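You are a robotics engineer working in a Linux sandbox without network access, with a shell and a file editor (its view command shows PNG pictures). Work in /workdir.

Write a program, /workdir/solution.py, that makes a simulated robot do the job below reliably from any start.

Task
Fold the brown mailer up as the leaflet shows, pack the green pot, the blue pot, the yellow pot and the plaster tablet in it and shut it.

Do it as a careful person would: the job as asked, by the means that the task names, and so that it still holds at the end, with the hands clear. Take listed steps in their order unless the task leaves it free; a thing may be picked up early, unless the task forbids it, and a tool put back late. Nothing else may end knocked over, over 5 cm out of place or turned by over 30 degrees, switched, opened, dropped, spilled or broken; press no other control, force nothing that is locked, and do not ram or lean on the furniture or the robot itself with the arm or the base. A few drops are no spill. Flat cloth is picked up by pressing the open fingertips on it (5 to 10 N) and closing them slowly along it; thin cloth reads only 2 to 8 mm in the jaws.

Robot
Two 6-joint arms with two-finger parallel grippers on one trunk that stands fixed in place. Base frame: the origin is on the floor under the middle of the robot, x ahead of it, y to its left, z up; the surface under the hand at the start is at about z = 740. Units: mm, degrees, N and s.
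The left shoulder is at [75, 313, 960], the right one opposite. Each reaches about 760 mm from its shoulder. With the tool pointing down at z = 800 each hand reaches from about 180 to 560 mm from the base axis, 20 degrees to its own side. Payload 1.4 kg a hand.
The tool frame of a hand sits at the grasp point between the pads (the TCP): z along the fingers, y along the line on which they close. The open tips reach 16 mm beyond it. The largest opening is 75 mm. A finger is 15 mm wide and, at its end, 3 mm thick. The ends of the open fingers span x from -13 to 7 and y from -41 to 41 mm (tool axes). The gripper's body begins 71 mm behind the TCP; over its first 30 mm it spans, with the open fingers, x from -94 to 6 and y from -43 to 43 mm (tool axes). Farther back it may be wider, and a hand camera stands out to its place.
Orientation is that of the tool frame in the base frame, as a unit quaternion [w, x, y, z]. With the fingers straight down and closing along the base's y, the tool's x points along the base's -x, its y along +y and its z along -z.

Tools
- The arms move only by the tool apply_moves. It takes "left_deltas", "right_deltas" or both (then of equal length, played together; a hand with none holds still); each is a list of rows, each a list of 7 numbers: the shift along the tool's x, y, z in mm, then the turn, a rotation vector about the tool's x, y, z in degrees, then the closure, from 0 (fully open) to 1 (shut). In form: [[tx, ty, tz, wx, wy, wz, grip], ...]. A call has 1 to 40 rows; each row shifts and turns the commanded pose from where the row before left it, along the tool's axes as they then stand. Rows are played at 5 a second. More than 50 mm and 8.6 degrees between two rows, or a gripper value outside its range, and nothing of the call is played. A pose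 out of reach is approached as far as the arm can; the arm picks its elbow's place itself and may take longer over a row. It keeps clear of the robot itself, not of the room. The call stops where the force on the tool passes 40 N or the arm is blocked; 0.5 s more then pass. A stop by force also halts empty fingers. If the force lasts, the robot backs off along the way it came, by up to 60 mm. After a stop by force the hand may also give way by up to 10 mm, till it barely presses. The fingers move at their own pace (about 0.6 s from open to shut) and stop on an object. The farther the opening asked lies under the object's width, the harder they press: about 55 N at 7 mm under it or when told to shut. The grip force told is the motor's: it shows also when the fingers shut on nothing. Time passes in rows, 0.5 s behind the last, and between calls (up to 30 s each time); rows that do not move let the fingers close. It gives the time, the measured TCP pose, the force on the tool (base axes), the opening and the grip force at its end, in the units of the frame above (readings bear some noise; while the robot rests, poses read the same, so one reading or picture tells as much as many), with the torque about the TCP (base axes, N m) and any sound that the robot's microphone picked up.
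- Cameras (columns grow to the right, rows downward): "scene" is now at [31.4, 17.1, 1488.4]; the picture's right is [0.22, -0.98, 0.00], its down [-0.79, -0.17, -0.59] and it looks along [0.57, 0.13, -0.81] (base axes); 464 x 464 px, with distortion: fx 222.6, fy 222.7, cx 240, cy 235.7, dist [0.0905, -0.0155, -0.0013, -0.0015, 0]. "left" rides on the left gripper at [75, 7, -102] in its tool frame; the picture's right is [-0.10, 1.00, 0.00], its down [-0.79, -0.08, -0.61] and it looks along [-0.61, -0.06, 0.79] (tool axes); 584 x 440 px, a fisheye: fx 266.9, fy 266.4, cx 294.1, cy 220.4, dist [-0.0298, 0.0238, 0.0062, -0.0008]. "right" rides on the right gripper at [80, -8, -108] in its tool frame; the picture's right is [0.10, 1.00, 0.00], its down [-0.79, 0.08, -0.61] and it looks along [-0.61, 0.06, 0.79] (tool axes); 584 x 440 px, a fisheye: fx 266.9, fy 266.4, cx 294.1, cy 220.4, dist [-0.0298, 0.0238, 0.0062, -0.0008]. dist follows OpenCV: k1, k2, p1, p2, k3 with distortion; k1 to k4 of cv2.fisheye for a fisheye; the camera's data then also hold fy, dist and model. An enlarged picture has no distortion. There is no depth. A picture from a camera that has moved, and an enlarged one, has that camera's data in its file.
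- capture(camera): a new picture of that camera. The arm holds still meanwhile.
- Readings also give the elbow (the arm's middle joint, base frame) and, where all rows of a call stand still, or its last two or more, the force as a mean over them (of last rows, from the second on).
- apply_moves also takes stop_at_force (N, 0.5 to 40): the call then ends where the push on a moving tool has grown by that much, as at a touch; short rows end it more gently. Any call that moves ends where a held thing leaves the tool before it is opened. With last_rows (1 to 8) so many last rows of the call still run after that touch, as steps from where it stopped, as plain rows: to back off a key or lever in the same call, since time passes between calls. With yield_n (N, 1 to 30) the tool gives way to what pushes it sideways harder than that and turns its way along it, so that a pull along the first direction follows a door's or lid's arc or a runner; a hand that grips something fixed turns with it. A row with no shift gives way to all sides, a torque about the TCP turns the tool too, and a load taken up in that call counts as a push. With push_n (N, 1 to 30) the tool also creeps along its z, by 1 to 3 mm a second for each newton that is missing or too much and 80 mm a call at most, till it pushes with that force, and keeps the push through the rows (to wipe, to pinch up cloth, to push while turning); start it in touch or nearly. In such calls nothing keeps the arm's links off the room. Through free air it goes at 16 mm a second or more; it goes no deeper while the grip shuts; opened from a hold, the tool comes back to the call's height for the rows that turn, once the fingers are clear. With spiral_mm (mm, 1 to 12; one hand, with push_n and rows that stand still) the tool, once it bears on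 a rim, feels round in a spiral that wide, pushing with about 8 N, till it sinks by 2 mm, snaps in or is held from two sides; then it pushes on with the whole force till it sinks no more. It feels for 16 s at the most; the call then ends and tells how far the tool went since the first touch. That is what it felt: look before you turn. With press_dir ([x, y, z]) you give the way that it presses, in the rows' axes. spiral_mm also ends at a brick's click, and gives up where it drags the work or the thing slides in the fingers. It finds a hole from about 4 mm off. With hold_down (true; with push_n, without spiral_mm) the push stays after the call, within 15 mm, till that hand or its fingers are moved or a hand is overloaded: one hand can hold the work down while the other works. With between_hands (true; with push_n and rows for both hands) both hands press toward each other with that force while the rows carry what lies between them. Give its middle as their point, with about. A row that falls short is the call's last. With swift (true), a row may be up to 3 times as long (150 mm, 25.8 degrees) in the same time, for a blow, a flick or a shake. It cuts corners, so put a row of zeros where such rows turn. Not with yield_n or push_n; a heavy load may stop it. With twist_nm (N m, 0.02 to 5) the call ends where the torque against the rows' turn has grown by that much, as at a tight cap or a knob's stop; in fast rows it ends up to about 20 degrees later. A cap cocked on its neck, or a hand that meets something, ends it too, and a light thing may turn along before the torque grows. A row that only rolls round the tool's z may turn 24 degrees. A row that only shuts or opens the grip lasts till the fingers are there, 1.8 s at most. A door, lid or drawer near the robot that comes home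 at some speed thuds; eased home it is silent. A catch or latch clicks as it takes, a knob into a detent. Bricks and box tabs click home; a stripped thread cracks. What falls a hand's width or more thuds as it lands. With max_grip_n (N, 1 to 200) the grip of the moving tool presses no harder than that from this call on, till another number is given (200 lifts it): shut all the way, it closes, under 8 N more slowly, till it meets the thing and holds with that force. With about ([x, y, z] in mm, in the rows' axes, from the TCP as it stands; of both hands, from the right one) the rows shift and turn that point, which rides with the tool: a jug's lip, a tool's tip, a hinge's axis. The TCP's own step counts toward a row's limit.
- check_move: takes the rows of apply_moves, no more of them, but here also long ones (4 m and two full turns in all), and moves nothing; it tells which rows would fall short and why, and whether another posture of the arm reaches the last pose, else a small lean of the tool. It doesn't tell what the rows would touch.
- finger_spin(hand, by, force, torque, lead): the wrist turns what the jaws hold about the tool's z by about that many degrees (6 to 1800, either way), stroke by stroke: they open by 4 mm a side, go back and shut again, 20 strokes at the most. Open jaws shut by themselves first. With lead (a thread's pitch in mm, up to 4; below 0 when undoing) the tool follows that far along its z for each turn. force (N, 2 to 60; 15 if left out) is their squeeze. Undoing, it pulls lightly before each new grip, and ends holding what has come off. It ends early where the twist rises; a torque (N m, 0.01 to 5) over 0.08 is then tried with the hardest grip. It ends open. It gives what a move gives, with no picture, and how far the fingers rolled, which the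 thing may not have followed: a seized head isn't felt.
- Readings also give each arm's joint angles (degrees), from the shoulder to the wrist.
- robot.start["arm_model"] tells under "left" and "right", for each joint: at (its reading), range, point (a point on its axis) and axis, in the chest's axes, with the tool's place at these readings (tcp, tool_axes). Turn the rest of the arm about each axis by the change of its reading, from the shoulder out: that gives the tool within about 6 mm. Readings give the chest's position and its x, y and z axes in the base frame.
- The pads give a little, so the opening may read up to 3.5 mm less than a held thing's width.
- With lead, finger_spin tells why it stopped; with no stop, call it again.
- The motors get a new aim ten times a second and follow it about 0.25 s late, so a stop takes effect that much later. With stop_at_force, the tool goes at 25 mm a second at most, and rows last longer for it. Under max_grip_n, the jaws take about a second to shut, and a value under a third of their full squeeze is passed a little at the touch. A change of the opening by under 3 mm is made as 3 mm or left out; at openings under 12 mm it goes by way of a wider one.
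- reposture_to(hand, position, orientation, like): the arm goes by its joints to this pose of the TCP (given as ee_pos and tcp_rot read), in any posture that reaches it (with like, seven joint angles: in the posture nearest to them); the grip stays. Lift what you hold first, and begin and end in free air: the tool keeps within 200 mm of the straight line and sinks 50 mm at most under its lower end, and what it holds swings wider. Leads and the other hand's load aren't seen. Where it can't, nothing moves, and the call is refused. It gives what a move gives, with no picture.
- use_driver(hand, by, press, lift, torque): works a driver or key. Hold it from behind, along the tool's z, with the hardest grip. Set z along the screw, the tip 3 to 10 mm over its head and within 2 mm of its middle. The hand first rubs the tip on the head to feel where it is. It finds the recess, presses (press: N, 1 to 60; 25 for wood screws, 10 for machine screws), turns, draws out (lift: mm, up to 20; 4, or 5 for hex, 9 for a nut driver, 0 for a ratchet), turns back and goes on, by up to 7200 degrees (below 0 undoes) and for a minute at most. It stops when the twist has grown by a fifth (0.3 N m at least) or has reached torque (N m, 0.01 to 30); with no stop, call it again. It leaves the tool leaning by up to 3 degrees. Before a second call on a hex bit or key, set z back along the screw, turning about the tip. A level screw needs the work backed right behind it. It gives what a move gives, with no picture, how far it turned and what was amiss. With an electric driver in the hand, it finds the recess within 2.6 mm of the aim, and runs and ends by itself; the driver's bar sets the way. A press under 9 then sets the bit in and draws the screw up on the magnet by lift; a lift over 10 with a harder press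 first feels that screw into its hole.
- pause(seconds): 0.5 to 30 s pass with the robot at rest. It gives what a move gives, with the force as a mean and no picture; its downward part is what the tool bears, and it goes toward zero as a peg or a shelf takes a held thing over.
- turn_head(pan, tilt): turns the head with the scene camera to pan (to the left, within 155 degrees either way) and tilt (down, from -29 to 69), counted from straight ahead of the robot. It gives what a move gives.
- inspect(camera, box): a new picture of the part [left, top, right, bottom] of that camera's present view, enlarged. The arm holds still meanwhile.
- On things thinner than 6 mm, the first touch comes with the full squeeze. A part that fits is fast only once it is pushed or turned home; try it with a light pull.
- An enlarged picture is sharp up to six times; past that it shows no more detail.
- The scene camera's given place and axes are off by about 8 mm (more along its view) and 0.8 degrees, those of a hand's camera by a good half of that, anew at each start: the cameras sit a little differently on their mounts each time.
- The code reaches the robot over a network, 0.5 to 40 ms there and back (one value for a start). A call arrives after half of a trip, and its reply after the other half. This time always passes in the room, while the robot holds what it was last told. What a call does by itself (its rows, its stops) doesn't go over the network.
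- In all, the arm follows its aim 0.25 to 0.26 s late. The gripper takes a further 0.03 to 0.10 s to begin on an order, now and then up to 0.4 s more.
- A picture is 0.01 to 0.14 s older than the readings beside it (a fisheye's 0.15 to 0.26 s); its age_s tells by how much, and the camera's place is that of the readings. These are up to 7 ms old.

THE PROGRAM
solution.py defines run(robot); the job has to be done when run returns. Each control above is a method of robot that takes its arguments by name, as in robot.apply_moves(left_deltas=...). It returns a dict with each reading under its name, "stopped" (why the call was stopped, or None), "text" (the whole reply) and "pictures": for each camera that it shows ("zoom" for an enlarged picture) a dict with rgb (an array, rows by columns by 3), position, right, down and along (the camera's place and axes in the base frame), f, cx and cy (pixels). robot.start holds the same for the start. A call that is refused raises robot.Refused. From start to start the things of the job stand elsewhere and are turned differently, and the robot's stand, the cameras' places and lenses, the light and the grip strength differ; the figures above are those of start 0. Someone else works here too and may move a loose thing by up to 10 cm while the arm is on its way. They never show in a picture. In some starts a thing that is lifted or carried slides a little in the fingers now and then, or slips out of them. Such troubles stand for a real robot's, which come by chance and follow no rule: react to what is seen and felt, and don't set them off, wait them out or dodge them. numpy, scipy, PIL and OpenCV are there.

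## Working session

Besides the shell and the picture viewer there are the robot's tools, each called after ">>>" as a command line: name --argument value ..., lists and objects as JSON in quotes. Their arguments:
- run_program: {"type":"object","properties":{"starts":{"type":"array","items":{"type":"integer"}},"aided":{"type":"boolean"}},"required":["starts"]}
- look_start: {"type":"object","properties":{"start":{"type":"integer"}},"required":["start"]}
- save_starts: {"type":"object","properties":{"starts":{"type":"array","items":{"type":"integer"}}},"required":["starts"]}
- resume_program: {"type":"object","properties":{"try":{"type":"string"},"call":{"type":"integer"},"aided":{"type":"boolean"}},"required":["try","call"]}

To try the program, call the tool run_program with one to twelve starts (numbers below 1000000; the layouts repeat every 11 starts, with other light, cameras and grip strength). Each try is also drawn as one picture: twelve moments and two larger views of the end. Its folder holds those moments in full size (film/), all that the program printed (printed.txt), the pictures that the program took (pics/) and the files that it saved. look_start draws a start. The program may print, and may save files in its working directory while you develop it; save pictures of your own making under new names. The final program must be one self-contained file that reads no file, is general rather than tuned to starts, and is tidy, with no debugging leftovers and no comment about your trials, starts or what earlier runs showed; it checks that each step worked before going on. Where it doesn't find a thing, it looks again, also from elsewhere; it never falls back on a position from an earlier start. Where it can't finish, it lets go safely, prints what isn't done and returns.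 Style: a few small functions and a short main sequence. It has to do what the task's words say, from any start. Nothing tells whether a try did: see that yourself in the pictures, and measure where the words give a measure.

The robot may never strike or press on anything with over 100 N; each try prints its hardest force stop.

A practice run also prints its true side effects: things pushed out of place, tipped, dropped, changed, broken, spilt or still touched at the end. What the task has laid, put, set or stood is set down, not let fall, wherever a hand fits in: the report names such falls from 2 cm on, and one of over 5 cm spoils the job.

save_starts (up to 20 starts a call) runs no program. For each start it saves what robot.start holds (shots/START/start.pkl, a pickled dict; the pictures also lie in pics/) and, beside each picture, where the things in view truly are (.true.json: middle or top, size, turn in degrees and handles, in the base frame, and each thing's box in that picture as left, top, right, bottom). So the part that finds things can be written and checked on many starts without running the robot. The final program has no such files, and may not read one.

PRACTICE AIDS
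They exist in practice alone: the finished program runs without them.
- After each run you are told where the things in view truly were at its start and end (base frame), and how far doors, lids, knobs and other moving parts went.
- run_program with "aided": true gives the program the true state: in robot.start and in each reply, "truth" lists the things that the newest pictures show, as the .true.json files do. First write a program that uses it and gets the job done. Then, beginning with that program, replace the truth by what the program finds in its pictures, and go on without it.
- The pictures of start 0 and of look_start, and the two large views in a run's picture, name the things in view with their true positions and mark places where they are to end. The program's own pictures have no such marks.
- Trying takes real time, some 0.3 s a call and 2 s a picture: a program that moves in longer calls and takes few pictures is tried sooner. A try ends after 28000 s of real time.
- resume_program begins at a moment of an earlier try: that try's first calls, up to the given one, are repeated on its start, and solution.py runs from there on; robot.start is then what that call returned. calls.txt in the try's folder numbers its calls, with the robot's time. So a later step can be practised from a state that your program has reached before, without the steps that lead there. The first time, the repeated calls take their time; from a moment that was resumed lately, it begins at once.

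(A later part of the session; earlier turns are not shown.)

```bash
cd /workdir && cat src/a_geom.py src/b_card.py src/c_see.py
```

```text
import re
import time
from collections import namedtuple
from contextlib import suppress
from functools import partial
from itertools import accumulate, product

import cv2
import numpy as np
from scipy.optimize import least_squares
from scipy.spatial.distance import cdist
from scipy.spatial.transform import Rotation

L, R = 'left', 'right'
SIGN = {L: -1, R: 1}
OTHER = {L: R, R: L}
X, Y, Z = np.eye(3)
TABLE = 740


# ---------------------------------------------------------------- geometry

def vec(*a):
    return np.array(a, float).ravel()


def unit(v):
    return v / np.linalg.norm(v, axis=-1, keepdims=True)


def turn(*rotvec):
    """The rotation matrix of a rotation vector in degrees."""
    return cv2.Rodrigues(np.radians(vec(*rotvec)))[0]


def rotvec(Q):
    return np.degrees(Rotation.from_matrix(Q).as_rotvec())


def heading(deg):
    return vec(np.cos(np.radians(deg)), np.sin(np.radians(deg)), 0)


def bearing(v):
    return np.degrees(np.arctan2(v[1], v[0]))


def wrap(deg, period=360):
    return (deg + period / 2) % period - period / 2


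class Pose:
    """A rigid motion; calling it maps points."""

    def __init__(self, p=(0, 0, 0), Q=np.eye(3)):
        self.p, self.Q = vec(*p), Q

    def __call__(self, P):
        return np.asarray(P, float) @ self.Q.T + self.p

    def __matmul__(self, other):
        return Pose(self(other.p), self.Q @ other.Q)

    def inv(self):
        return Pose(-self.Q.T @ self.p, self.Q.T)

    def moved(self, d, about):
        """Shifted by d[:3] and turned by d[3:] about a point."""
        Q = turn(d[3:])
        return Pose(about + Q @ (self.p - about) + d[:3], Q @ self.Q)

    def minus(self, other):
        return np.r_[self.p - other.p, rotvec(self.Q @ other.Q.T)]


def nudge(d):
    return Pose(d[:3], turn(d[3:]))


def on_table(x, y, yaw):
    return Pose((x, y, TABLE), turn(0, 0, yaw))


def yaw_of(pose):
    return bearing(pose.Q[:, 0])
from a_geom import *

# ---------------------------------------------------------------- the mailer
# Its frame: origin on the table under the middle of the base, u to the right, v towards the lid, z up.

def both_sides(points):
    return points + [(-u, v) for u, v in points[::-1]]


def make_panels():
    """name: (parent, a point of the hinge, the way out from the hinge, outline in the flat blank)"""
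    panels = {
        'base': (None, (0, 0), (0, 0), both_sides([(103.3, -49.2), (103.3, 49)])),
        'front': ('base', (0, -49.2), (0, -1), both_sides([(2, -89), (8, -92), (11, -100), (99.7, -100), (99.7, -49.2)])),
        'back': ('base', (0, 49), (0, 1), both_sides([(99.7, 49), (99.7, 100.3)])),
        'lid': ('back', (0, 100.3), (0, 1), both_sides([(91.7, 100.3), (91.7, 194.4)])),
        'flap': ('lid', (0, 194.4), (0, 1), both_sides([(87, 194.4), (87, 219), (84, 230), (77, 237), (67, 240)]))}
    ear = [(99.7, 51), (140, 51), (144.5, 55), (144.5, 82), (120, 97), (99.7, 98)]
    for h, s in SIGN.items():
        for name, parent, u, outline in (
                ('front ear', 'front', 99.7, [(u, -v) for u, v in ear]),
                ('back ear', 'back', 99.7, ear),
                ('outer', 'base', 103.3, [(103.3, -50), (154.5, -50), (154.5, 50), (103.3, 50)]),
                ('top', h + ' outer', 154.5, [(154.5, -46), (161.2, -46), (161.2, 46), (154.5, 46)]),
                ('inner', h + ' top', 161.2, [(161.2, -46), (210, -43.5), (210, -10), (212.5, -10),
                                              (212.5, 10), (210, 10), (210, 43.5), (161.2, 46)]),
                ('wing', 'lid', 91.7, [(91.7, 103), (107, 109), (119, 119), (128, 132), (133, 146), (133, 174), (91.7, 189)])):
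            panels[f'{h} {name}'] = (parent, (s * u, 0), (s, 0), [(s * a, b) for a, b in outline])
    return panels


PANELS = make_panels()
NAMES = list(PANELS)
HINGES = NAMES[1:]
MIDDLE = vec(0, 45, 0)            # of the flat blank
HINGE_POINT = np.array([(*PANELS[n][1], 0) for n in HINGES])
HINGE_AXIS = np.cross([(*PANELS[n][2], 0) for n in HINGES], Z)
RIM, FOLD, DARK = range(3)        # kinds of edge: card against the room, card against card, a finger's
OUTLINES = [np.c_[p[3], np.zeros(len(p[3]))] for p in PANELS.values()]


def make_tables():
    """Which hinges move each panel, a map of the flat blank, and samples of the panels' edges."""
    chain, chart, edges = np.eye(len(NAMES)), np.full((400, 480), 255, np.uint8), []
    for k, (parent, _, _, _) in enumerate(PANELS.values()):
        if parent:
            chain[k] += chain[NAMES.index(parent)]
        P = OUTLINES[k]
        cv2.fillPoly(chart, [np.int32((P[:, :2] + (240, 130)) * 8)], k, shift=3)
        sense = np.sign(np.cross(P, np.roll(P, -1, 0))[:, 2].sum())
        for a, b in zip(P, np.roll(P, -1, 0)):
            n = round(np.linalg.norm(b - a) / 5)
            edges += [(k, *(a + (b - a) * (i + .5) / n), *(sense * unit(b - a))) for i in range(n)]
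    edges = np.array(edges)
    return chain, chart, edges[:, 0].astype(int), edges[:, 1:4], edges[:, 4:]


CHAIN, CHART, EDGE_PANEL, EDGE_POINT, EDGE_WAY = make_tables()


def panel_at(flat):
    """The index of the panel at points of the flat blank, 255 for none."""
    i = np.clip(np.rint(flat[..., :2] + (240, 130)), 0, (479, 399)).astype(int)
    return CHART[i[..., 1], i[..., 0]]


EDGE_NEXT = panel_at(EDGE_POINT + 1.6 * np.cross(EDGE_WAY, Z))


def cast(poses, eye, P):
    """For rays from eye through P: the distance at which each meets each panel, inf where it misses."""
    rays, reach = unit(P - eye), np.full((len(poses), len(P)), np.inf)
    for k, pose in enumerate(poses):
        e, d = pose.inv()(eye), rays @ pose.Q
        t = -e[2] / np.where(np.abs(d[:, 2]) < 1e-6, 1e-6, d[:, 2])
        hit = (t > 0) & (panel_at(e + d * t[:, None]) == k)
        reach[k, hit] = t[hit]
    return reach


def rigid_motion(P, about):
    """How points move per mm of shift and per degree of turn about a point."""
    arms = np.radians(np.cross(np.eye(3), (P - about)[:, None]))
    return np.concatenate([np.broadcast_to(np.eye(3), arms.shape), arms], 1)


class Mailer:
    """Where the mailer lies and how far each hinge is folded."""

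    def __init__(self, pose, angles=None):
        self.pose, self.angles = pose, {**dict.fromkeys(HINGES, 0.), **(angles or {})}

    def folded(self, angles):
        return Mailer(self.pose, {**self.angles, **angles})

    def moved(self, d):
        return Mailer(self.pose.moved(d[:6], self.pose.p), {n: self.angles[n] + a for n, a in zip(HINGES, d[6:])})

    def panels(self):
        """The pose of each panel: from the flat blank to the room."""
        poses = {'base': self.pose @ Pose((0, 0, 1.5))}
        for name, p, axis in zip(HINGES, HINGE_POINT, HINGE_AXIS):
            Q = turn(axis * self.angles[name])
            poses[name] = poses[PANELS[name][0]] @ Pose(p - Q @ p, Q)
        return list(poses.values())

    def place(self, name, u, v):
        """Where a point of a panel in the flat blank now is, in the mailer's frame."""
        return self.pose.inv()(self.panels()[NAMES.index(name)]((u, v, 0)))

    def points(self):
        return np.vstack([pose(EDGE_POINT[EDGE_PANEL == k][::2]) for k, pose in enumerate(self.panels())])

    def solids(self):
        return [self.pose.inv()(pose(P)) for pose, P in zip(self.panels(), OUTLINES)]

    def edges(self, eye):
        """The edges seen from eye: their places, ways out, kinds, and how they move with pose and hinges."""
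        poses, k = self.panels(), EDGE_PANEL
        Q, p = np.array([t.Q for t in poses]), np.array([t.p for t in poses])
        P, way = np.einsum('nij,nj->ni', Q[k], EDGE_POINT) + p[k], np.einsum('nij,nj->ni', Q[k], EDGE_WAY)
        normal, ray, far = Q[k, :, 2], unit(P - eye), np.linalg.norm(P - eye, axis=1)
        out = unit(np.cross(way, ray))
        out *= np.sign((out * np.cross(way, normal)).sum(1))[:, None]
        joined = EDGE_NEXT < 255
        flush = joined & (np.abs((Q[EDGE_NEXT % 255, :, 2] * normal).sum(1)) > .85)
        hits = cast(poses, eye, P)
        hits[k, np.arange(len(k))] = np.inf
        shown = ~flush & (hits.min(0) > far - 4) & (np.abs((way * ray).sum(1)) < .93)
        k, P, out, normal, joined, far = (a[shown] for a in (k, P, out, normal, joined, far))
        P = P + out * np.where(joined, 1.5, 1.5 * np.abs((out * normal).sum(1)))[:, None]
        behind = np.minimum(cast(poses, eye, P + out * 1.5), cast(poses, eye, P + out * 4.5))
        beside = np.abs(normal @ Q[:, :, 2].T).T > .97
        plain = (beside & (np.abs(behind - far) < 9)).any(0)
        axes, points = np.einsum('nij,nj->ni', Q[1:], HINGE_AXIS), np.einsum('nij,nj->ni', Q[1:], HINGE_POINT) + p[1:]
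        swing = np.radians(np.cross(axes, P[:, None] - points)) * CHAIN[k, 1:, None]
        motion = np.concatenate([rigid_motion(P, self.pose.p), swing], 1)
        return tuple(a[~plain] for a in (P, out, np.where(np.isinf(behind.min(0)), RIM, FOLD), motion))


FINGER_OUTLINE = np.array([(6, 14.7, -30), (6, 10.2, -20), (6, 6.7, -10), (6, 5.1, 0), (6, 3.6, 8), (6, 2.4, 13.5), (6, .2, 14.3),
                           (-4.6, 0, 15.5), (-11.5, 0, 8), (-18.4, 0, 0), (-24.8, 0, -10), (-31, 0, -20)])


class Fingers:
    """The outline of a hand's fingers as its own camera sees it."""

    def __init__(self, pose, width):
        self.pose, self.width = pose, width

    def moved(self, d):
        return Fingers(self.pose.moved(d, self.pose.p), self.width)

    def edges(self, eye):
        P, out = [], []
        for s in (-1, 1):
            line = self.pose((FINGER_OUTLINE + (0, self.width / 2, 0)) * (1, s, 1))
            for a, b in zip(line, line[1:]):
                for t in (.17, .5, .83):
                    P.append(a + (b - a) * t)
                    out.append(s * unit(np.cross(P[-1] - eye, b - a)))
        return np.array(P), np.array(out), np.full(len(P), DARK), rigid_motion(np.array(P), self.pose.p)
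from b_card import *

# ---------------------------------------------------------------- pictures

CARD_TINT = vec(.165, .245)       # log(R/G), log(G/B) of the card against white


def sample(image, uv):
    """The image at pixel places (rows of points), nan outside."""
    uv = np.nan_to_num(uv - .5).astype(np.float32)
    return cv2.remap(image, uv[..., 0], uv[..., 1], cv2.INTER_LINEAR, borderValue=(np.nan,) * 4)


def project(c, pose, P):
    """The pixels at which a lens with a pose sees points."""
    x, y, z = np.moveaxis(pose.inv()(P), -1, 0)
    if c.get('model') == 'fisheye':
        r = np.hypot(x, y) + 1e-9
        t = np.minimum(np.arctan2(r, z), 1.5)
        k = t * np.polyval([*c['dist'][::-1], 1], t * t) / r
        a, b = x * k, y * k
    else:
        a, b = x / np.maximum(z, 1), y / np.maximum(z, 1)
        k1, k2, p1, p2, k3 = c.get('dist', [0] * 5)
        rr = a * a + b * b
        k = np.polyval([k3, k2, k1, 1], np.minimum(rr, 3))
        a, b = a * k + 2 * p1 * a * b + p2 * (rr + 2 * a * a), b * k + p1 * (rr + 2 * b * b) + 2 * p2 * a * b
    return np.stack([c['cx'] + c['f'] * a, c['cy'] + c.get('fy', c['f']) * b], -1)


class View:
    """A picture, its camera's pose, and the spheres round the robot's parts that may hide things."""

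    def __init__(self, picture, pose=None, spheres=np.zeros((0, 4))):
        self.lens, self.pose, self.spheres = picture, pose or camera_pose(picture), spheres
        x = np.log(cv2.GaussianBlur(picture['rgb'].astype(np.float32), (0, 0), .8) + 6)
        tint = -np.diff(x, axis=2)
        white = (x[..., 1] > np.log(95)) & (np.abs(tint).max(2) < .2)
        self.tint = tint - (np.median(tint[white][::7], 0) if white.any() else 0)
        self.light = x[..., 1] - (np.median(x[..., 1][white][::7]) if white.any() else 5)
        brown = self.tint @ (CARD_TINT / (CARD_TINT @ CARD_TINT))
        stray = np.abs(self.tint @ (unit(CARD_TINT)[::-1] * (1, -1)))
        self.brown = (np.clip(brown, 0, 1.4) * (stray < .07 + .04 * brown) * (brown < 3)).astype(np.float32)
        self.brown[x[..., 1] < np.log(15)] = np.nan

    def project(self, P):
        return project(self.lens, self.pose, P)

    def hidden(self, P, margin=0):
        """Which points have a part of the robot in front of them."""
        ray, C = P - self.pose.p, self.spheres[:, :3] - self.pose.p
        along = unit(ray) @ C.T
        near = (C * C).sum(1) - along ** 2 < (self.spheres[:, 3] + margin * np.linalg.norm(C, axis=1)) ** 2
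        return (near & (along > 0) & (along < np.linalg.norm(ray, axis=1)[:, None] + self.spheres[:, 3])).any(1)


def camera_pose(picture):
    axes = np.array([picture[k] for k in ('right', 'down', 'along')], float).T
    return Pose(picture['position'], Rotation.from_matrix(axes).as_matrix())


def edge_offsets(view, P, out, kind, reach):
    """How many mm outside each place the picture has its edge, how sure that is, and the way in which it is measured."""
    uv = view.project(P)
    slope = np.stack([view.project(P + d) - uv for d in np.eye(3)], -1)
    along = unit(np.einsum('nij,nj->ni', slope, np.cross(out, P - view.pose.p)))
    normal = along[:, ::-1] * (1, -1)
    way = np.einsum('ni,nij->nj', normal, slope)
    scale = np.linalg.norm(way, axis=1) * np.sign((way * out).sum(1))
    pixel = np.maximum(1 / np.abs(scale), reach / 14)
    n = int(np.clip(reach / np.median(pixel), 2, 14))
    steps = np.arange(-n - 3, n + 4)
    line = uv[:, None] + (normal * (scale * pixel)[:, None])[:, None] * steps[:, None]
    brown, light = (sum(sample(m, line + along[:, None] * d) for d in (-1.2, 1.2)) / 2 for m in (view.brown, view.light))
    kind = kind[:, None]
    value = np.where(kind == RIM, brown, np.where(kind == FOLD, light * 4, -2 * np.exp(light)))

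    def sides(b):
        return (b[:, :-6] + b[:, 1:-5] + b[:, 2:-4]) / 3, (b[:, 4:-2] + b[:, 5:-1] + b[:, 6:]) / 3

    fall, (inside, outside) = np.subtract(*sides(value)), sides(brown)
    fall = np.where(kind == FOLD, np.minimum(np.abs(fall), 1 + np.abs(fall) / 10) * (inside > .6) * (outside > .6), fall)
    fall = np.nan_to_num(fall * np.where(kind == RIM, outside < .6, (kind == FOLD) | (sides(light)[0] < -.7)))
    best, rows = np.argmax(fall - .3 * np.abs(steps[3:-3]) / n, 1), np.arange(len(P))
    window = value[rows[:, None], best[:, None] + np.arange(7)]
    high, low = window[:, :2].mean(1)[:, None], window[:, 5:].mean(1)[:, None]
    part = np.clip((window[:, 1:6] - low) / np.where(high == low, 1, high - low), 0, 1).sum(1)
    sure = np.clip(fall[rows, best] / .3 - 1, 0, 1) * np.where(kind[:, 0] == FOLD, .5, 1)
    seen = np.isfinite(brown[:, n + 3]) | (kind[:, 0] == DARK)
    return np.nan_to_num(best - n + part - 2.5) * pixel, sure, way / scale[:, None], seen


def measure(view, model, reach, shift=0):
    """The model's edges in a view: their offsets, weights, kinds, and their rates with the model's values and a shift."""
    P, out, kind, motion = model.edges(view.pose.p - shift)
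    keep = ~view.hidden(P + shift, .02) | (kind == DARK)
    if keep.sum() < 3:
        return np.zeros(0), np.zeros(0), np.zeros(0), np.zeros((0, motion.shape[1])), np.zeros((0, 3))
    offset, sure, way, seen = edge_offsets(view, P[keep] + shift, out[keep], kind[keep], reach)
    return tuple(a[seen] for a in (offset, sure, kind[keep], np.einsum('ni,nji->nj', way, motion[keep]), way))


def fit(views, model, slack, reaches=(20, 14, 9, 6, 4, 3)):
    """Moves the model, within about its slack, till its edges lie on those of the views; the first view sets the place.

    Gives the model and the information matrix of its values."""
    n = len(slack)
    stiff = vec(*slack, *[2.5] * (3 * len(views) - 3)) ** -2
    d = np.zeros(len(stiff))
    for reach in reaches:
        now, shifts, parts = model.moved(d[:n]), np.r_[0, 0, 0, d[n:]].reshape(-1, 3), []
        for i, view in enumerate(views):
            offset, sure, _, rate, way = measure(view, now, reach, shifts[i])
            parts.append((offset, sure, np.c_[rate, np.kron(np.eye(len(views))[i, 1:], way)]))
        offset, sure, J = map(np.concatenate, zip(*parts))
        step = 0 * d
        for i in range(1, 5):
            w = sure / (1 + ((offset - J @ step) / max(1.5, reach / 2 / i)) ** 2) ** 2 / 3
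            info = J.T @ (J * w[:, None]) + np.diag(stiff)
            step = np.linalg.solve(info, J.T @ (w * offset) - stiff * d)
        d += step
    return model.moved(d[:n]), np.linalg.inv(np.linalg.inv(info)[:n, :n])


def support(views, model, within=2.5):
    """How many of the model's edge samples the views bear out, and how many they should."""
    found = due = 0
    for view in views:
        offset, sure, kind, _, _ = measure(view, model, within * 1.5)
        found += (sure * np.exp(-(offset / within) ** 2)).sum()
        due += np.where(kind == FOLD, .35, 1).sum()
    return found, due


def settle(views, mailer, doubt):
    """The mailer fitted to the views, with doubtful hinges searched over their ranges; and the share of its edges found."""
    def slack(loose):
        return np.r_[15, 15, 1, .5, .5, 6, [loose if n in doubt else 5 if abs(mailer.angles[n]) > 6 else 2 for n in HINGES]]

    def merit(m, within=2.5):
        found, due = support(views, m, within)
        return found - .3 * due

    def quality(m):
        found, due = support(views, m)
        return found / max(due, 30)

    def sweep(m, within=2.5):
        for name in doubt:
            names = [name] + [n for n in doubt if PANELS[n][0] == name][:1]
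            choices = product(*([m.angles[n], *range(doubt[n][0], doubt[n][1] + 1, 5 * len(names))] for n in names))
            best = max((m.folded(dict(zip(names, angles))) for angles in choices), key=partial(merit, within=max(within, 2.5 * len(names))))
            m = max(m, fit(views, best, slack(10), (9, 6, 4, 3))[0], key=merit) if len(names) > 1 else best
        return fit(views, m, slack(5), (6, 4, 3))[0] if doubt else m

    settled = sweep(fit(views, mailer, slack(20), (24, 18, 12, 8, 6, 4, 3))[0])
    if doubt and quality(settled) < .85:
        settled = max(settled, sweep(fit(views, sweep(mailer, 5), slack(10), (9, 6, 4, 3))[0]), key=merit)
    return settled, quality(settled)
```

```bash
cd /workdir && cat src/d_arm.py src/f_move.py src/j_main.py
```

```text
from c_see import *

# ---------------------------------------------------------------- the arms

JOINTS = [0, 1, 3, 4, 5, 6]
SPRING = vec(80, 80, 80, 10, 10, 10)          # N m / rad
FRICTION = vec(.2, .7, .55, .48, .42, .3)     # degrees of lag


def reading_pose(reply, h):
    w, x, y, z = reply[h + '_tcp_rot']
    return Pose(reply[h + '_ee_pos'], Rotation.from_quat([x, y, z, w]).as_matrix())


def hand_spheres(pose, width):
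    fingers = [(x, s * (width + t) / 2, z, t / 2 + 4) for s in (-1, 1)
               for z, back, t in ((13, -4, 3), (5, -11, 5), (-4, -18, 7), (-14, -28, 11), (-26, -45, 17), (-42, -80, 26), (-60, -94, 26))
               for x in np.arange(6 - t / 2, back, -max(t, 6))]
    body = [(x, y, -80, 26) for x in (-12, -45, -78) for y in (-38, 0, 38)] + [(-44, 0, -120, 44), (25, 0, -130, 18), (80, 0, -115, 32)]
    spheres = np.array(fingers + body)
    return np.c_[pose(spheres[:, :3]), spheres[:, 3]]


class Arm:
    """An arm's kinematics, and what the pictures tell of the errors of its joints and of its camera's mount."""

    def __init__(self, start, h):
        model, chest = start['arm_model'][h], vec(start['chest position'])
        self.zero, self.limits, self.points, self.axes = (np.array(model[k], float)[JOINTS] for k in ('at', 'range', 'point', 'axis'))
        self.points, self.axes = self.points + chest, unit(self.axes)
        self.tool = Pose(model['tcp'] + chest, Rotation.from_matrix(np.transpose(model['tool_axes'])).as_matrix())
        self.told_mount = self.mount = reading_pose(start, h).inv() @ camera_pose(start['pictures'][h])
        self.error = np.zeros(6)

    def forward(self, q):
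        """The tool's pose, and a point and the axis of each joint."""
        pose, points, axes = Pose(), [], []
        for p, axis, angle in zip(self.points, self.axes, q - self.zero):
            points.append(pose(p))
            axes.append(pose.Q @ axis)
            Q = turn(axis * angle)
            pose = pose @ Pose(p - Q @ p, Q)
        return pose @ self.tool, np.array(points), np.array(axes)

    def inverse(self, goal, q):
        """The joint angles near q that come closest to a pose, and by how many mm they miss it."""
        for _ in range(60):
            pose, points, axes = self.forward(q)
            miss = np.r_[goal.p - pose.p, 200 * cv2.Rodrigues(goal.Q @ pose.Q.T)[0].ravel()]
            if np.linalg.norm(miss) < .05:
                break
            J = np.c_[np.cross(axes, pose.p - points), 200 * axes].T
            step = np.degrees(np.linalg.solve(J.T @ J + 25 * np.eye(6), J.T @ miss))
            q = np.clip(q + step * min(1, 20 / np.abs(step).max()), *(self.limits + (1, -1)).T)
        return q, np.linalg.norm(miss)

    def spheres(self, q, width):
        """Spheres that cover the hand, the links and the wrist's motor."""
        pose, points, axes = self.forward(q)
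        links = [np.c_[np.linspace(points[i], points[i + 1], n), np.full(n, r)] for i, n, r in ((1, 7, 58), (2, 8, 52), (3, 3, 48), (4, 2, 44))]
        motor = points[4] + 25 * axes[4] * np.sign(axes[4] @ (points[4] - points[5]))
        return np.vstack([hand_spheres(pose, width), *links, (*motor, 38)])


def calibrate(arms, blank, sightings):
    """The errors of joints and camera mounts that best explain where the cameras saw the flat blank and the fingers.

    A sighting is (camera, joint angles, pose of the blank or fingers in that camera's frame, its covariance there, is it the fingers)."""
    camera_slack = vec(4, 4, 10, .6, .6, .6)
    slack = np.r_[30, 30, 5, 2 * camera_slack, np.tile(np.r_[1, 1, 1, 2, 2, 3, camera_slack], 2)]
    weights = [np.linalg.cholesky(np.linalg.inv(s[3] + np.diag(vec(1, 1, 1, .2, .2, .2) ** 2))).T for s in sightings]

    def unpack(x):
        x = x * slack
        own = {h: (d[:6], arms[h].told_mount @ nudge(d[6:])) for h, d in zip((L, R), x[9:].reshape(2, 12))}
        return blank.moved(vec(x[0], x[1], 0, 0, 0, x[2]), blank.p), nudge(x[3:9]), own

    def misfit(x):
        place, head, own = unpack(x)
        parts = [x]
        for (camera, at, seen, _, fingers), weight in zip(sightings, weights):
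            if camera == 'scene':
                due = (at @ head).inv() @ place
            else:
                error, mount = own[camera]
                due = mount.inv() if fingers else (arms[camera].forward(at + error)[0] @ mount).inv() @ place
            parts.append(weight @ due.minus(seen))
        return np.concatenate(parts)

    result = least_squares(misfit, np.zeros(len(slack)), loss='soft_l1', f_scale=3, max_nfev=12)
    place, head, own = unpack(result.x)
    for h, arm in arms.items():
        arm.error, arm.mount = own[h]
    return place, head, result


def sighting(camera, at, view, model, info):
    back = np.kron(np.eye(2), view.pose.Q.T)
    return camera, at, view.pose.inv() @ model.pose, back @ np.linalg.inv(info)[:6, :6] @ back.T, isinstance(model, Fingers)
from e_find import *

# ---------------------------------------------------------------- moving

class Trouble(Exception):
    """A step did not go as it should."""


def require(good, complaint):
    if not good:
        raise Trouble(complaint)


Aim = namedtuple('Aim', 'pose width tip force')
NONE = np.zeros(3)
OPEN = 75
MOST_GIVE = 8.4                   # degrees; a joint that ends a call farther from its command counts as blocked
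SHOULDERS = 150, 880              # x and z of the front lower edge of the plate that bears the arms


def tool(z, x):
    """The tool's axes from the way the fingers point and the side that the camera is on."""
    x = unit(x - z * (x @ z))
    return np.array([x, np.cross(z, x), z]).T


def shifted(aim, shift):
    return aim._replace(pose=Pose(shift) @ aim.pose)


def fingertip(pose, width, finger):
    """The tip of the finger on a given side, or the middle between the two, in the tool's frame."""
    return vec(1, np.sign(pose[:, 1] @ finger) * width / 2, 16)


class Hand(Arm):
    """An arm in motion. Places on the mailer are written for the right hand; the left one mirrors them."""

    def __init__(self, rig, h):
        super().__init__(rig.reply, h)
        self.rig, self.h, self.mirror = rig, h, vec(SIGN[h], 1, 1)
        self.aim, self.sense = None, np.zeros(6)
        self.restart()

    def restart(self):
        self.command, self.goal = reading_pose(self.rig.reply, self.h), self.joints()

    def slacken(self):
        """Makes the measured pose the commanded one."""
        self.restart()
        x, y, z, w = map(float, Rotation.from_matrix(self.command.Q).as_quat())
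        with suppress(self.rig.robot.Refused):
            self.rig.note(self.rig.robot.reposture_to(hand=self.h, position=self.command.p.tolist(), orientation=[w, x, y, z],
                                                      like=self.rig.reply[self.h + '_joint angles']))

    def joints(self):
        return vec(self.rig.reply[self.h + '_joint angles'])[JOINTS] + self.error

    def pose(self):
        return self.forward(self.joints())[0]

    def width(self):
        return self.rig.reply[self.h + '_grip_width']

    def at(self, p, Q, width, force=NONE, finger=NONE, frame=None):
        """The aim that puts the fingertips at a place of the mailer's frame and pushes there with a force."""
        frame = frame or self.rig.mailer.pose
        Q = frame.Q @ (self.mirror[:, None] * Q * (1, SIGN[self.h], 1))
        tip = fingertip(Q, width, frame.Q @ (self.mirror * finger))
        return Aim(Pose(frame(self.mirror * p) - Q @ tip, Q), width, tip, frame.Q @ (self.mirror * force))

    def tip(self, frame=None):
        """Where the fingertip of the last aim is, in the mailer's frame."""
        return self.mirror * (frame or self.rig.mailer.pose).inv()(self.pose()(self.aim.tip))

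    def upright(self, p, lean, width):
        """The aim over a place in the room, leaning away from the shoulder."""
        away = heading(bearing(p - self.points[0]))
        Q = tool(turn(np.cross(away, Z) * lean) @ -Z, -away)
        return Aim(Pose(p - Q @ (1, 0, 16), Q), width, vec(1, 0, 16), NONE)

    def lean_to_reach(self, p):
        return max(0, (np.linalg.norm((p - self.points[0])[:2]) - 455) / 4.4)

    def facing(self, aim):
        return vec(bearing(aim.pose.p - self.points[0]), 30, 90, 45, 90, 0)

    def reaches(self, aim, elbow=15):
        """Whether the aim is in reach, with some room to spare, the elbow bent and the hand clear of the shoulders."""
        q, miss = self.inverse(aim.pose, self.facing(aim))
        hand = hand_spheres(aim.pose, aim.width)
        gap = np.hypot(np.maximum(0, hand[:, 0] - SHOULDERS[0]), np.maximum(0, SHOULDERS[1] - hand[:, 2])) - hand[:, 3]
        return miss < 1 and q[2] > elbow and (np.abs(q[:, None] - self.limits) > 7).all() and gap.min() > 28

    def solve(self, near, aim, leeway=10):
        q, miss = self.inverse(aim.pose, near)
        require(miss < leeway, 'a place is out of reach')
        return q

    def target(self, aim, q, last):
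        """The pose to command so that the soft joints come to rest at q, pushing as aimed."""
        _, points, axes = self.forward(q)
        self.sense = np.where(np.abs(q - self.goal) > .15, np.sign(q - self.goal), self.sense)
        give = np.degrees(np.cross(axes, aim.pose(aim.tip) - points) @ aim.force / 1000 / SPRING)
        self.aim, self.goal = aim, q
        q = q - self.error + give / max(1, last * np.abs(give).max() / MOST_GIVE) + FRICTION * self.sense
        return self.forward(np.clip(q, *(self.limits + (.7, -.7)).T))[0]

    def rows_to(self, pose, step):
        return int(max(np.linalg.norm(pose.p - self.command.p) / step, np.linalg.norm(pose.minus(self.command)[3:]) / 8)) + 1

    def rows(self, pose, width, n):
        Q, shift = self.command.Q, (pose.p - self.command.p) / n
        spin = rotvec(Q.T @ pose.Q) / n
        self.command = pose
        return [[*map(float, np.r_[shift @ Q @ turn(spin * i), spin, np.clip(1 - width / OPEN, 0, 1)])] for i in range(n)]

    def go(self, *aims, step=15, **options):
        """Through the aims, in straight lines."""
        self.rig.move({self: aims}, step, **options)

    def lag(self):
        """How far the fingertip is short of its aim."""
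        return self.aim.pose(self.aim.tip) - self.pose()(self.aim.tip)

    def insist(self, *aims, beyond=NONE, step=12):
        """Through the aims one by one, aiming as far beyond each as the soft arm was short of the last. Gives that shift."""
        for aim in aims:
            self.go(shifted(aim, beyond), step=step)
            beyond = .2 * beyond + .8 * self.lag()
            beyond *= min(1, 30 / np.linalg.norm(beyond))
        return beyond

    def swing(self, q, width):
        """Aims that lead to a posture with all joints turning evenly, but high enough to clear the mailer and the things."""
        postures, card, floor = np.linspace(self.goal, q, int(np.abs(q - self.goal).max() / 5.5) + 2), self.rig.mailer.points(), TABLE + 110
        poses = [self.forward(a)[0] for a in postures]
        for a, pose in zip(postures, poses):
            spheres = self.spheres(a, max(width, self.width()))
            for rise in range(0, 160, 20):
                if (cdist(spheres[:, :3] + rise * Z, card).min(1) > spheres[:, 3] + 18).all():
                    break
                floor = max(floor, pose.p[2] + rise + 20)
        return [Aim(Pose(max(0, floor - pose.p[2]) * Z) @ pose, width, vec(1, 0, 16), NONE) for pose in poses]

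    def within_reach(self, aim):
        """The aim, with the wrist leaning towards the shoulder as far as it takes to reach it."""
        tip = aim.pose(aim.tip)
        axis = np.cross(heading(bearing(tip - self.points[0])), Z)
        leaning = (aim._replace(pose=aim.pose.moved(np.r_[NONE, lean * axis], tip)) for lean in range(0, 31, 5))
        return next(filter(self.reaches, leaning), aim)

    def travel(self, aim):
        aim = self.within_reach(aim)
        self.go(*self.swing(self.solve(self.facing(aim), aim), aim.width), aim, step=48, leeway=150)
        if np.linalg.norm(self.lag()) > 15:
            self.slacken()
            self.go(aim)

    def let_go(self, width, back=60, then=NONE):
        """Opens where it is, draws back along the fingers, and goes on by a shift in the mailer's frame."""
        pose, tip = Pose(self.pose().p, self.aim.pose.Q), self.aim.tip
        drawn = pose @ Pose((0, 0, -back))
        aims = [Aim(pose, self.aim.width, tip, NONE), *(Aim(p, width, tip, NONE) for p in (pose, pose, drawn))]
        away = self.within_reach(shifted(aims[-1], self.rig.mailer.pose.Q @ (self.mirror * then)))
        self.go(*aims, away, step=22, leeway=150, max_grip_n=200)

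    def home(self):
        aim = self.upright(vec(290, -400 * SIGN[self.h], TABLE + 200), 0, OPEN)
        if np.abs(self.command.minus(aim.pose)).max() > 20:
            self.travel(aim)

    def withdraw(self, back=80):
        """Leaves whatever it touches, along the fingers and upwards, and goes home."""
        self.slacken()
        self.aim = Aim(self.pose(), self.width(), vec(1, 0, 16), NONE)
        if self.pose().p[2] < TABLE + 205:
            self.let_go(min(OPEN, self.width() + 24), back, vec(0, 40 - back / 2, 120 - back))
        self.home()


class Rig:
    """The robot, and what it knows of the mailer."""

    def __init__(self, robot):
        self.robot, self.reply, self.clicks, self.tries = robot, robot.start, 0, 0
        self.hands = {h: Hand(self, h) for h in (L, R)}
        self.head, self.lens = Pose(), robot.start['pictures']['scene']
        self.mailer, self.holder, self.load, self.table, self.lid_bent = Mailer(Pose()), None, None, None, False

    def note(self, reply):
        self.reply = reply
        self.clicks += 'click' in str(reply.get('heard'))

    def move(self, ways, step=15, slow=1, leeway=10, again=6, **options):
        """Takes one hand or both through their aims, by so many mm a row at most and so many rows an aim at least."""
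        rows, ends = {hand.h + '_deltas': [] for hand in ways}, [0]
        postures = [list(accumulate(aims, partial(hand.solve, leeway=leeway), initial=hand.goal))[1:] for hand, aims in ways.items()]
        for aims, qs in zip(zip(*ways.values()), zip(*postures)):
            poses = [hand.target(aim, q, aim is ways[hand][-1]) for hand, aim, q in zip(ways, aims, qs)]
            n = max(slow, *(hand.rows_to(pose, step) for hand, pose in zip(ways, poses)))
            ends.append(ends[-1] + n)
            for hand, aim, pose in zip(ways, aims, poses):
                rows[hand.h + '_deltas'] += hand.rows(pose, aim.width, n)
        for i in range(0, ends[-1], 40):
            self.note(self.robot.apply_moves(**{k: r[i:i + 40] for k, r in rows.items()}, **options))
            stop = self.reply['stopped'] or any('out of reach' in k for k in self.reply) and 'the arms were in each other\'s way'
            if stop:
                for hand in self.hands.values() if self.reply['stopped'] else ways:
                    hand.restart() if self.reply['stopped'] else hand.slacken()
                # Springy card that gives way between wide jaws is taken for a thing that was lost.
                row = re.search(r'row (\d+) \((left|right).*left the tool', stop)
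                require(row and again and not self.load and self.hands[row[2]].width() > 1, stop)
                for hand in self.hands.values():
                    if hand not in ways and hand.aim:
                        hand.go(hand.aim, leeway=150, again=0)
                done, wider = np.searchsorted(ends[1:], i + int(row[1])), 3 * (again < 5)
                rest = {hand: [aim._replace(width=aim.width + wider * (aim.width > 12)) for aim in aims[done:]] for hand, aims in ways.items()}
                return self.move(rest, step, slow, leeway, again - 1, **options)

    def wait(self, seconds):
        self.note(self.robot.pause(seconds=seconds))

    def view(self, picture, pose):
        spheres = np.vstack([hand.spheres(hand.joints(), hand.width()) for hand in self.hands.values()])
        return View(picture, pose, spheres[np.linalg.norm(spheres[:, :3] - pose.p, axis=1) > spheres[:, 3] + 8])

    def from_hand(self, hand):
        time.sleep(.3)
        picture = self.robot.capture(camera=hand.h)['pictures'][hand.h]
        hand.seen_from = hand.inverse(camera_pose(picture) @ hand.told_mount.inv(), hand.joints() - hand.error)[0]
        return self.view(picture, hand.forward(hand.seen_from + hand.error)[0] @ hand.mount)

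    def from_head(self, points=None):
        """The scene camera's view, or the part of it that holds the points, enlarged."""
        if points is None:
            picture = self.lens = self.robot.capture(camera='scene')['pictures']['scene']
        else:
            size = np.array(self.lens['rgb'].shape[1::-1])
            uv = project(self.lens, camera_pose(self.lens) @ self.head, points)
            half = np.clip((np.ptp(uv, axis=0) / size).max() / 2, 1 / 12, .5) * size
            middle = np.clip((uv.min(0) + uv.max(0)) / 2, half, size - half)
            picture = self.robot.inspect(camera='scene', box=[*map(float, np.r_[middle - half, middle + half])])['pictures']['zoom']
        return self.view(picture, camera_pose(picture) @ self.head)

    def look(self, hand=None, expect=None, doubt=None):
        """Finds the mailer anew. expect: hinges' likely angles; doubt: hinges' ranges to search."""
        def settled(start):
            corners = start.pose(np.vstack(start.solids()))
            return settle([*views, self.from_head(corners + 45 * unit(corners - corners.mean(0)))], start, doubt or {})

        expected, views = self.mailer.folded(expect or {}), [self.from_hand(hand)] if hand else []
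        mailer, quality = settled(expected)
        for enough, spread in ((.5, 50), (.3, 180)):
            if quality < enough:
                rough = find_mailer(self.from_head(), expected, expected.pose.p, 200, yaw_of(expected.pose) + np.arange(-spread, spread + 1, 5))
                mailer, quality = max((mailer, quality), settled(rough), key=lambda r: r[1])
        require(quality > .3, 'the mailer is not to be made out')
        self.mailer = mailer
        return mailer.angles
from i_shut import *

# ---------------------------------------------------------------- the job

def put_back(rig):
    """Returns a thing that is still in a hand to where it came from."""
    load, rig.load = rig.load, None
    if load and load.hand.width() > 20:
        hand, held, way = load
        hand.go(carrying(hand, held, (hand.pose() @ held).p * (1, 1, 0) + (TABLE + 70) * Z, bearing(hand.aim.pose.Q[:, 1])))
        for stop in way[::-1]:
            carry(hand, held, *stop, 70)
        set_down(rig, hand, held, *way[0])


def lower_mailer(rig):
    """Sets the mailer down if the holder has it lifted."""
    holder, rig.holder = rig.holder, None
    if holder and holder.hand.width() > 1 and holder.hand.pose().p[2] > TABLE + 60:
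        holder.go((45, 75, 0), (20, 85, 0), (0, 85, 5))


def succeeds(rig, what, action):
    try:
        action()
        return True
    except (Trouble, rig.robot.Refused) as trouble:
        print(f'{what}: {trouble}')
        return False


def make_safe(rig):
    """Sets down what the hands hold and takes them clear; if that fails, by a steeper way."""
    first, second = sorted(rig.hands.values(), key=lambda hand: any(user and user.hand is hand for user in (rig.holder, rig.load)))
    for hand in first, second:
        hand.slacken()
    for back in (80, 0, 40):
        actions = partial(first.withdraw, back), partial(put_back, rig), partial(lower_mailer, rig), partial(second.withdraw, back)
        if all([succeeds(rig, 'letting go', action) for action in actions]):
            return


def measure_anew(rig, hinges):
    """Measures hinges that a failed step may have moved: with the head, and with the hand on their side."""
    doubt = dict.fromkeys(hinges, (0, 125))
    rig.look(expect={name: min(rig.mailer.angles[name], rest) for name, rest in WALLS.items() if name in hinges}, doubt=doubt)
    for h, hand in rig.hands.items():
        if any(name.startswith(h) for name in hinges):
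            hand.travel(hand.at((265, -5, 85), side_tool(45, 25), 0, frame=work_places(rig)[1]))
            rig.look(hand, doubt=doubt)
            hand.home()


def attempt(rig, what, step, hinges):
    """Tries a step a few times."""
    def once():
        if rig.tries and hinges:
            measure_anew(rig, hinges)
        step(rig)

    for rig.tries in range(4):
        if succeeds(rig, what, once):
            return True
        make_safe(rig)
    return False


WALLS = {'back': 68, 'front': 46}     # as they spring back
STEPS = [('finding the mailer', survey, []),
         ('making room', clear_table, []),
         ('raising the front and back walls', raise_walls, [*WALLS]),
         ('folding the right ears in', partial(fold_ears, h=R), [*WALLS, 'right front ear', 'right back ear']),
         ('creasing the right wall', crease_side, [*WALLS, 'right outer']),
         ('folding the left ears in', partial(fold_ears, h=L), [*WALLS, 'left front ear', 'left back ear']),
         ('rolling the right wall over', roll_right, [*WALLS, 'right outer', 'right top', 'right inner']),
         ('rolling the left wall over', roll_left, ['left outer', 'left top', 'left inner']),
         *[(f'packing the {name}', partial(pack, name=name), ['lid']) for name in THINGS],
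         ('folding the right wing', partial(fold_wing, h=R), ['lid', 'flap', 'right wing']),
         ('shutting the lid', shut, ['lid', 'flap', 'right wing', 'left wing'])]


def run(robot):
    rig = Rig(robot)
    for i, step in enumerate(STEPS):
        if not attempt(rig, *step):
            print('Not done:', '; '.join(what for what, _, _ in STEPS[i:]))
            return
    print('The mailer is folded, packed and shut.')
```

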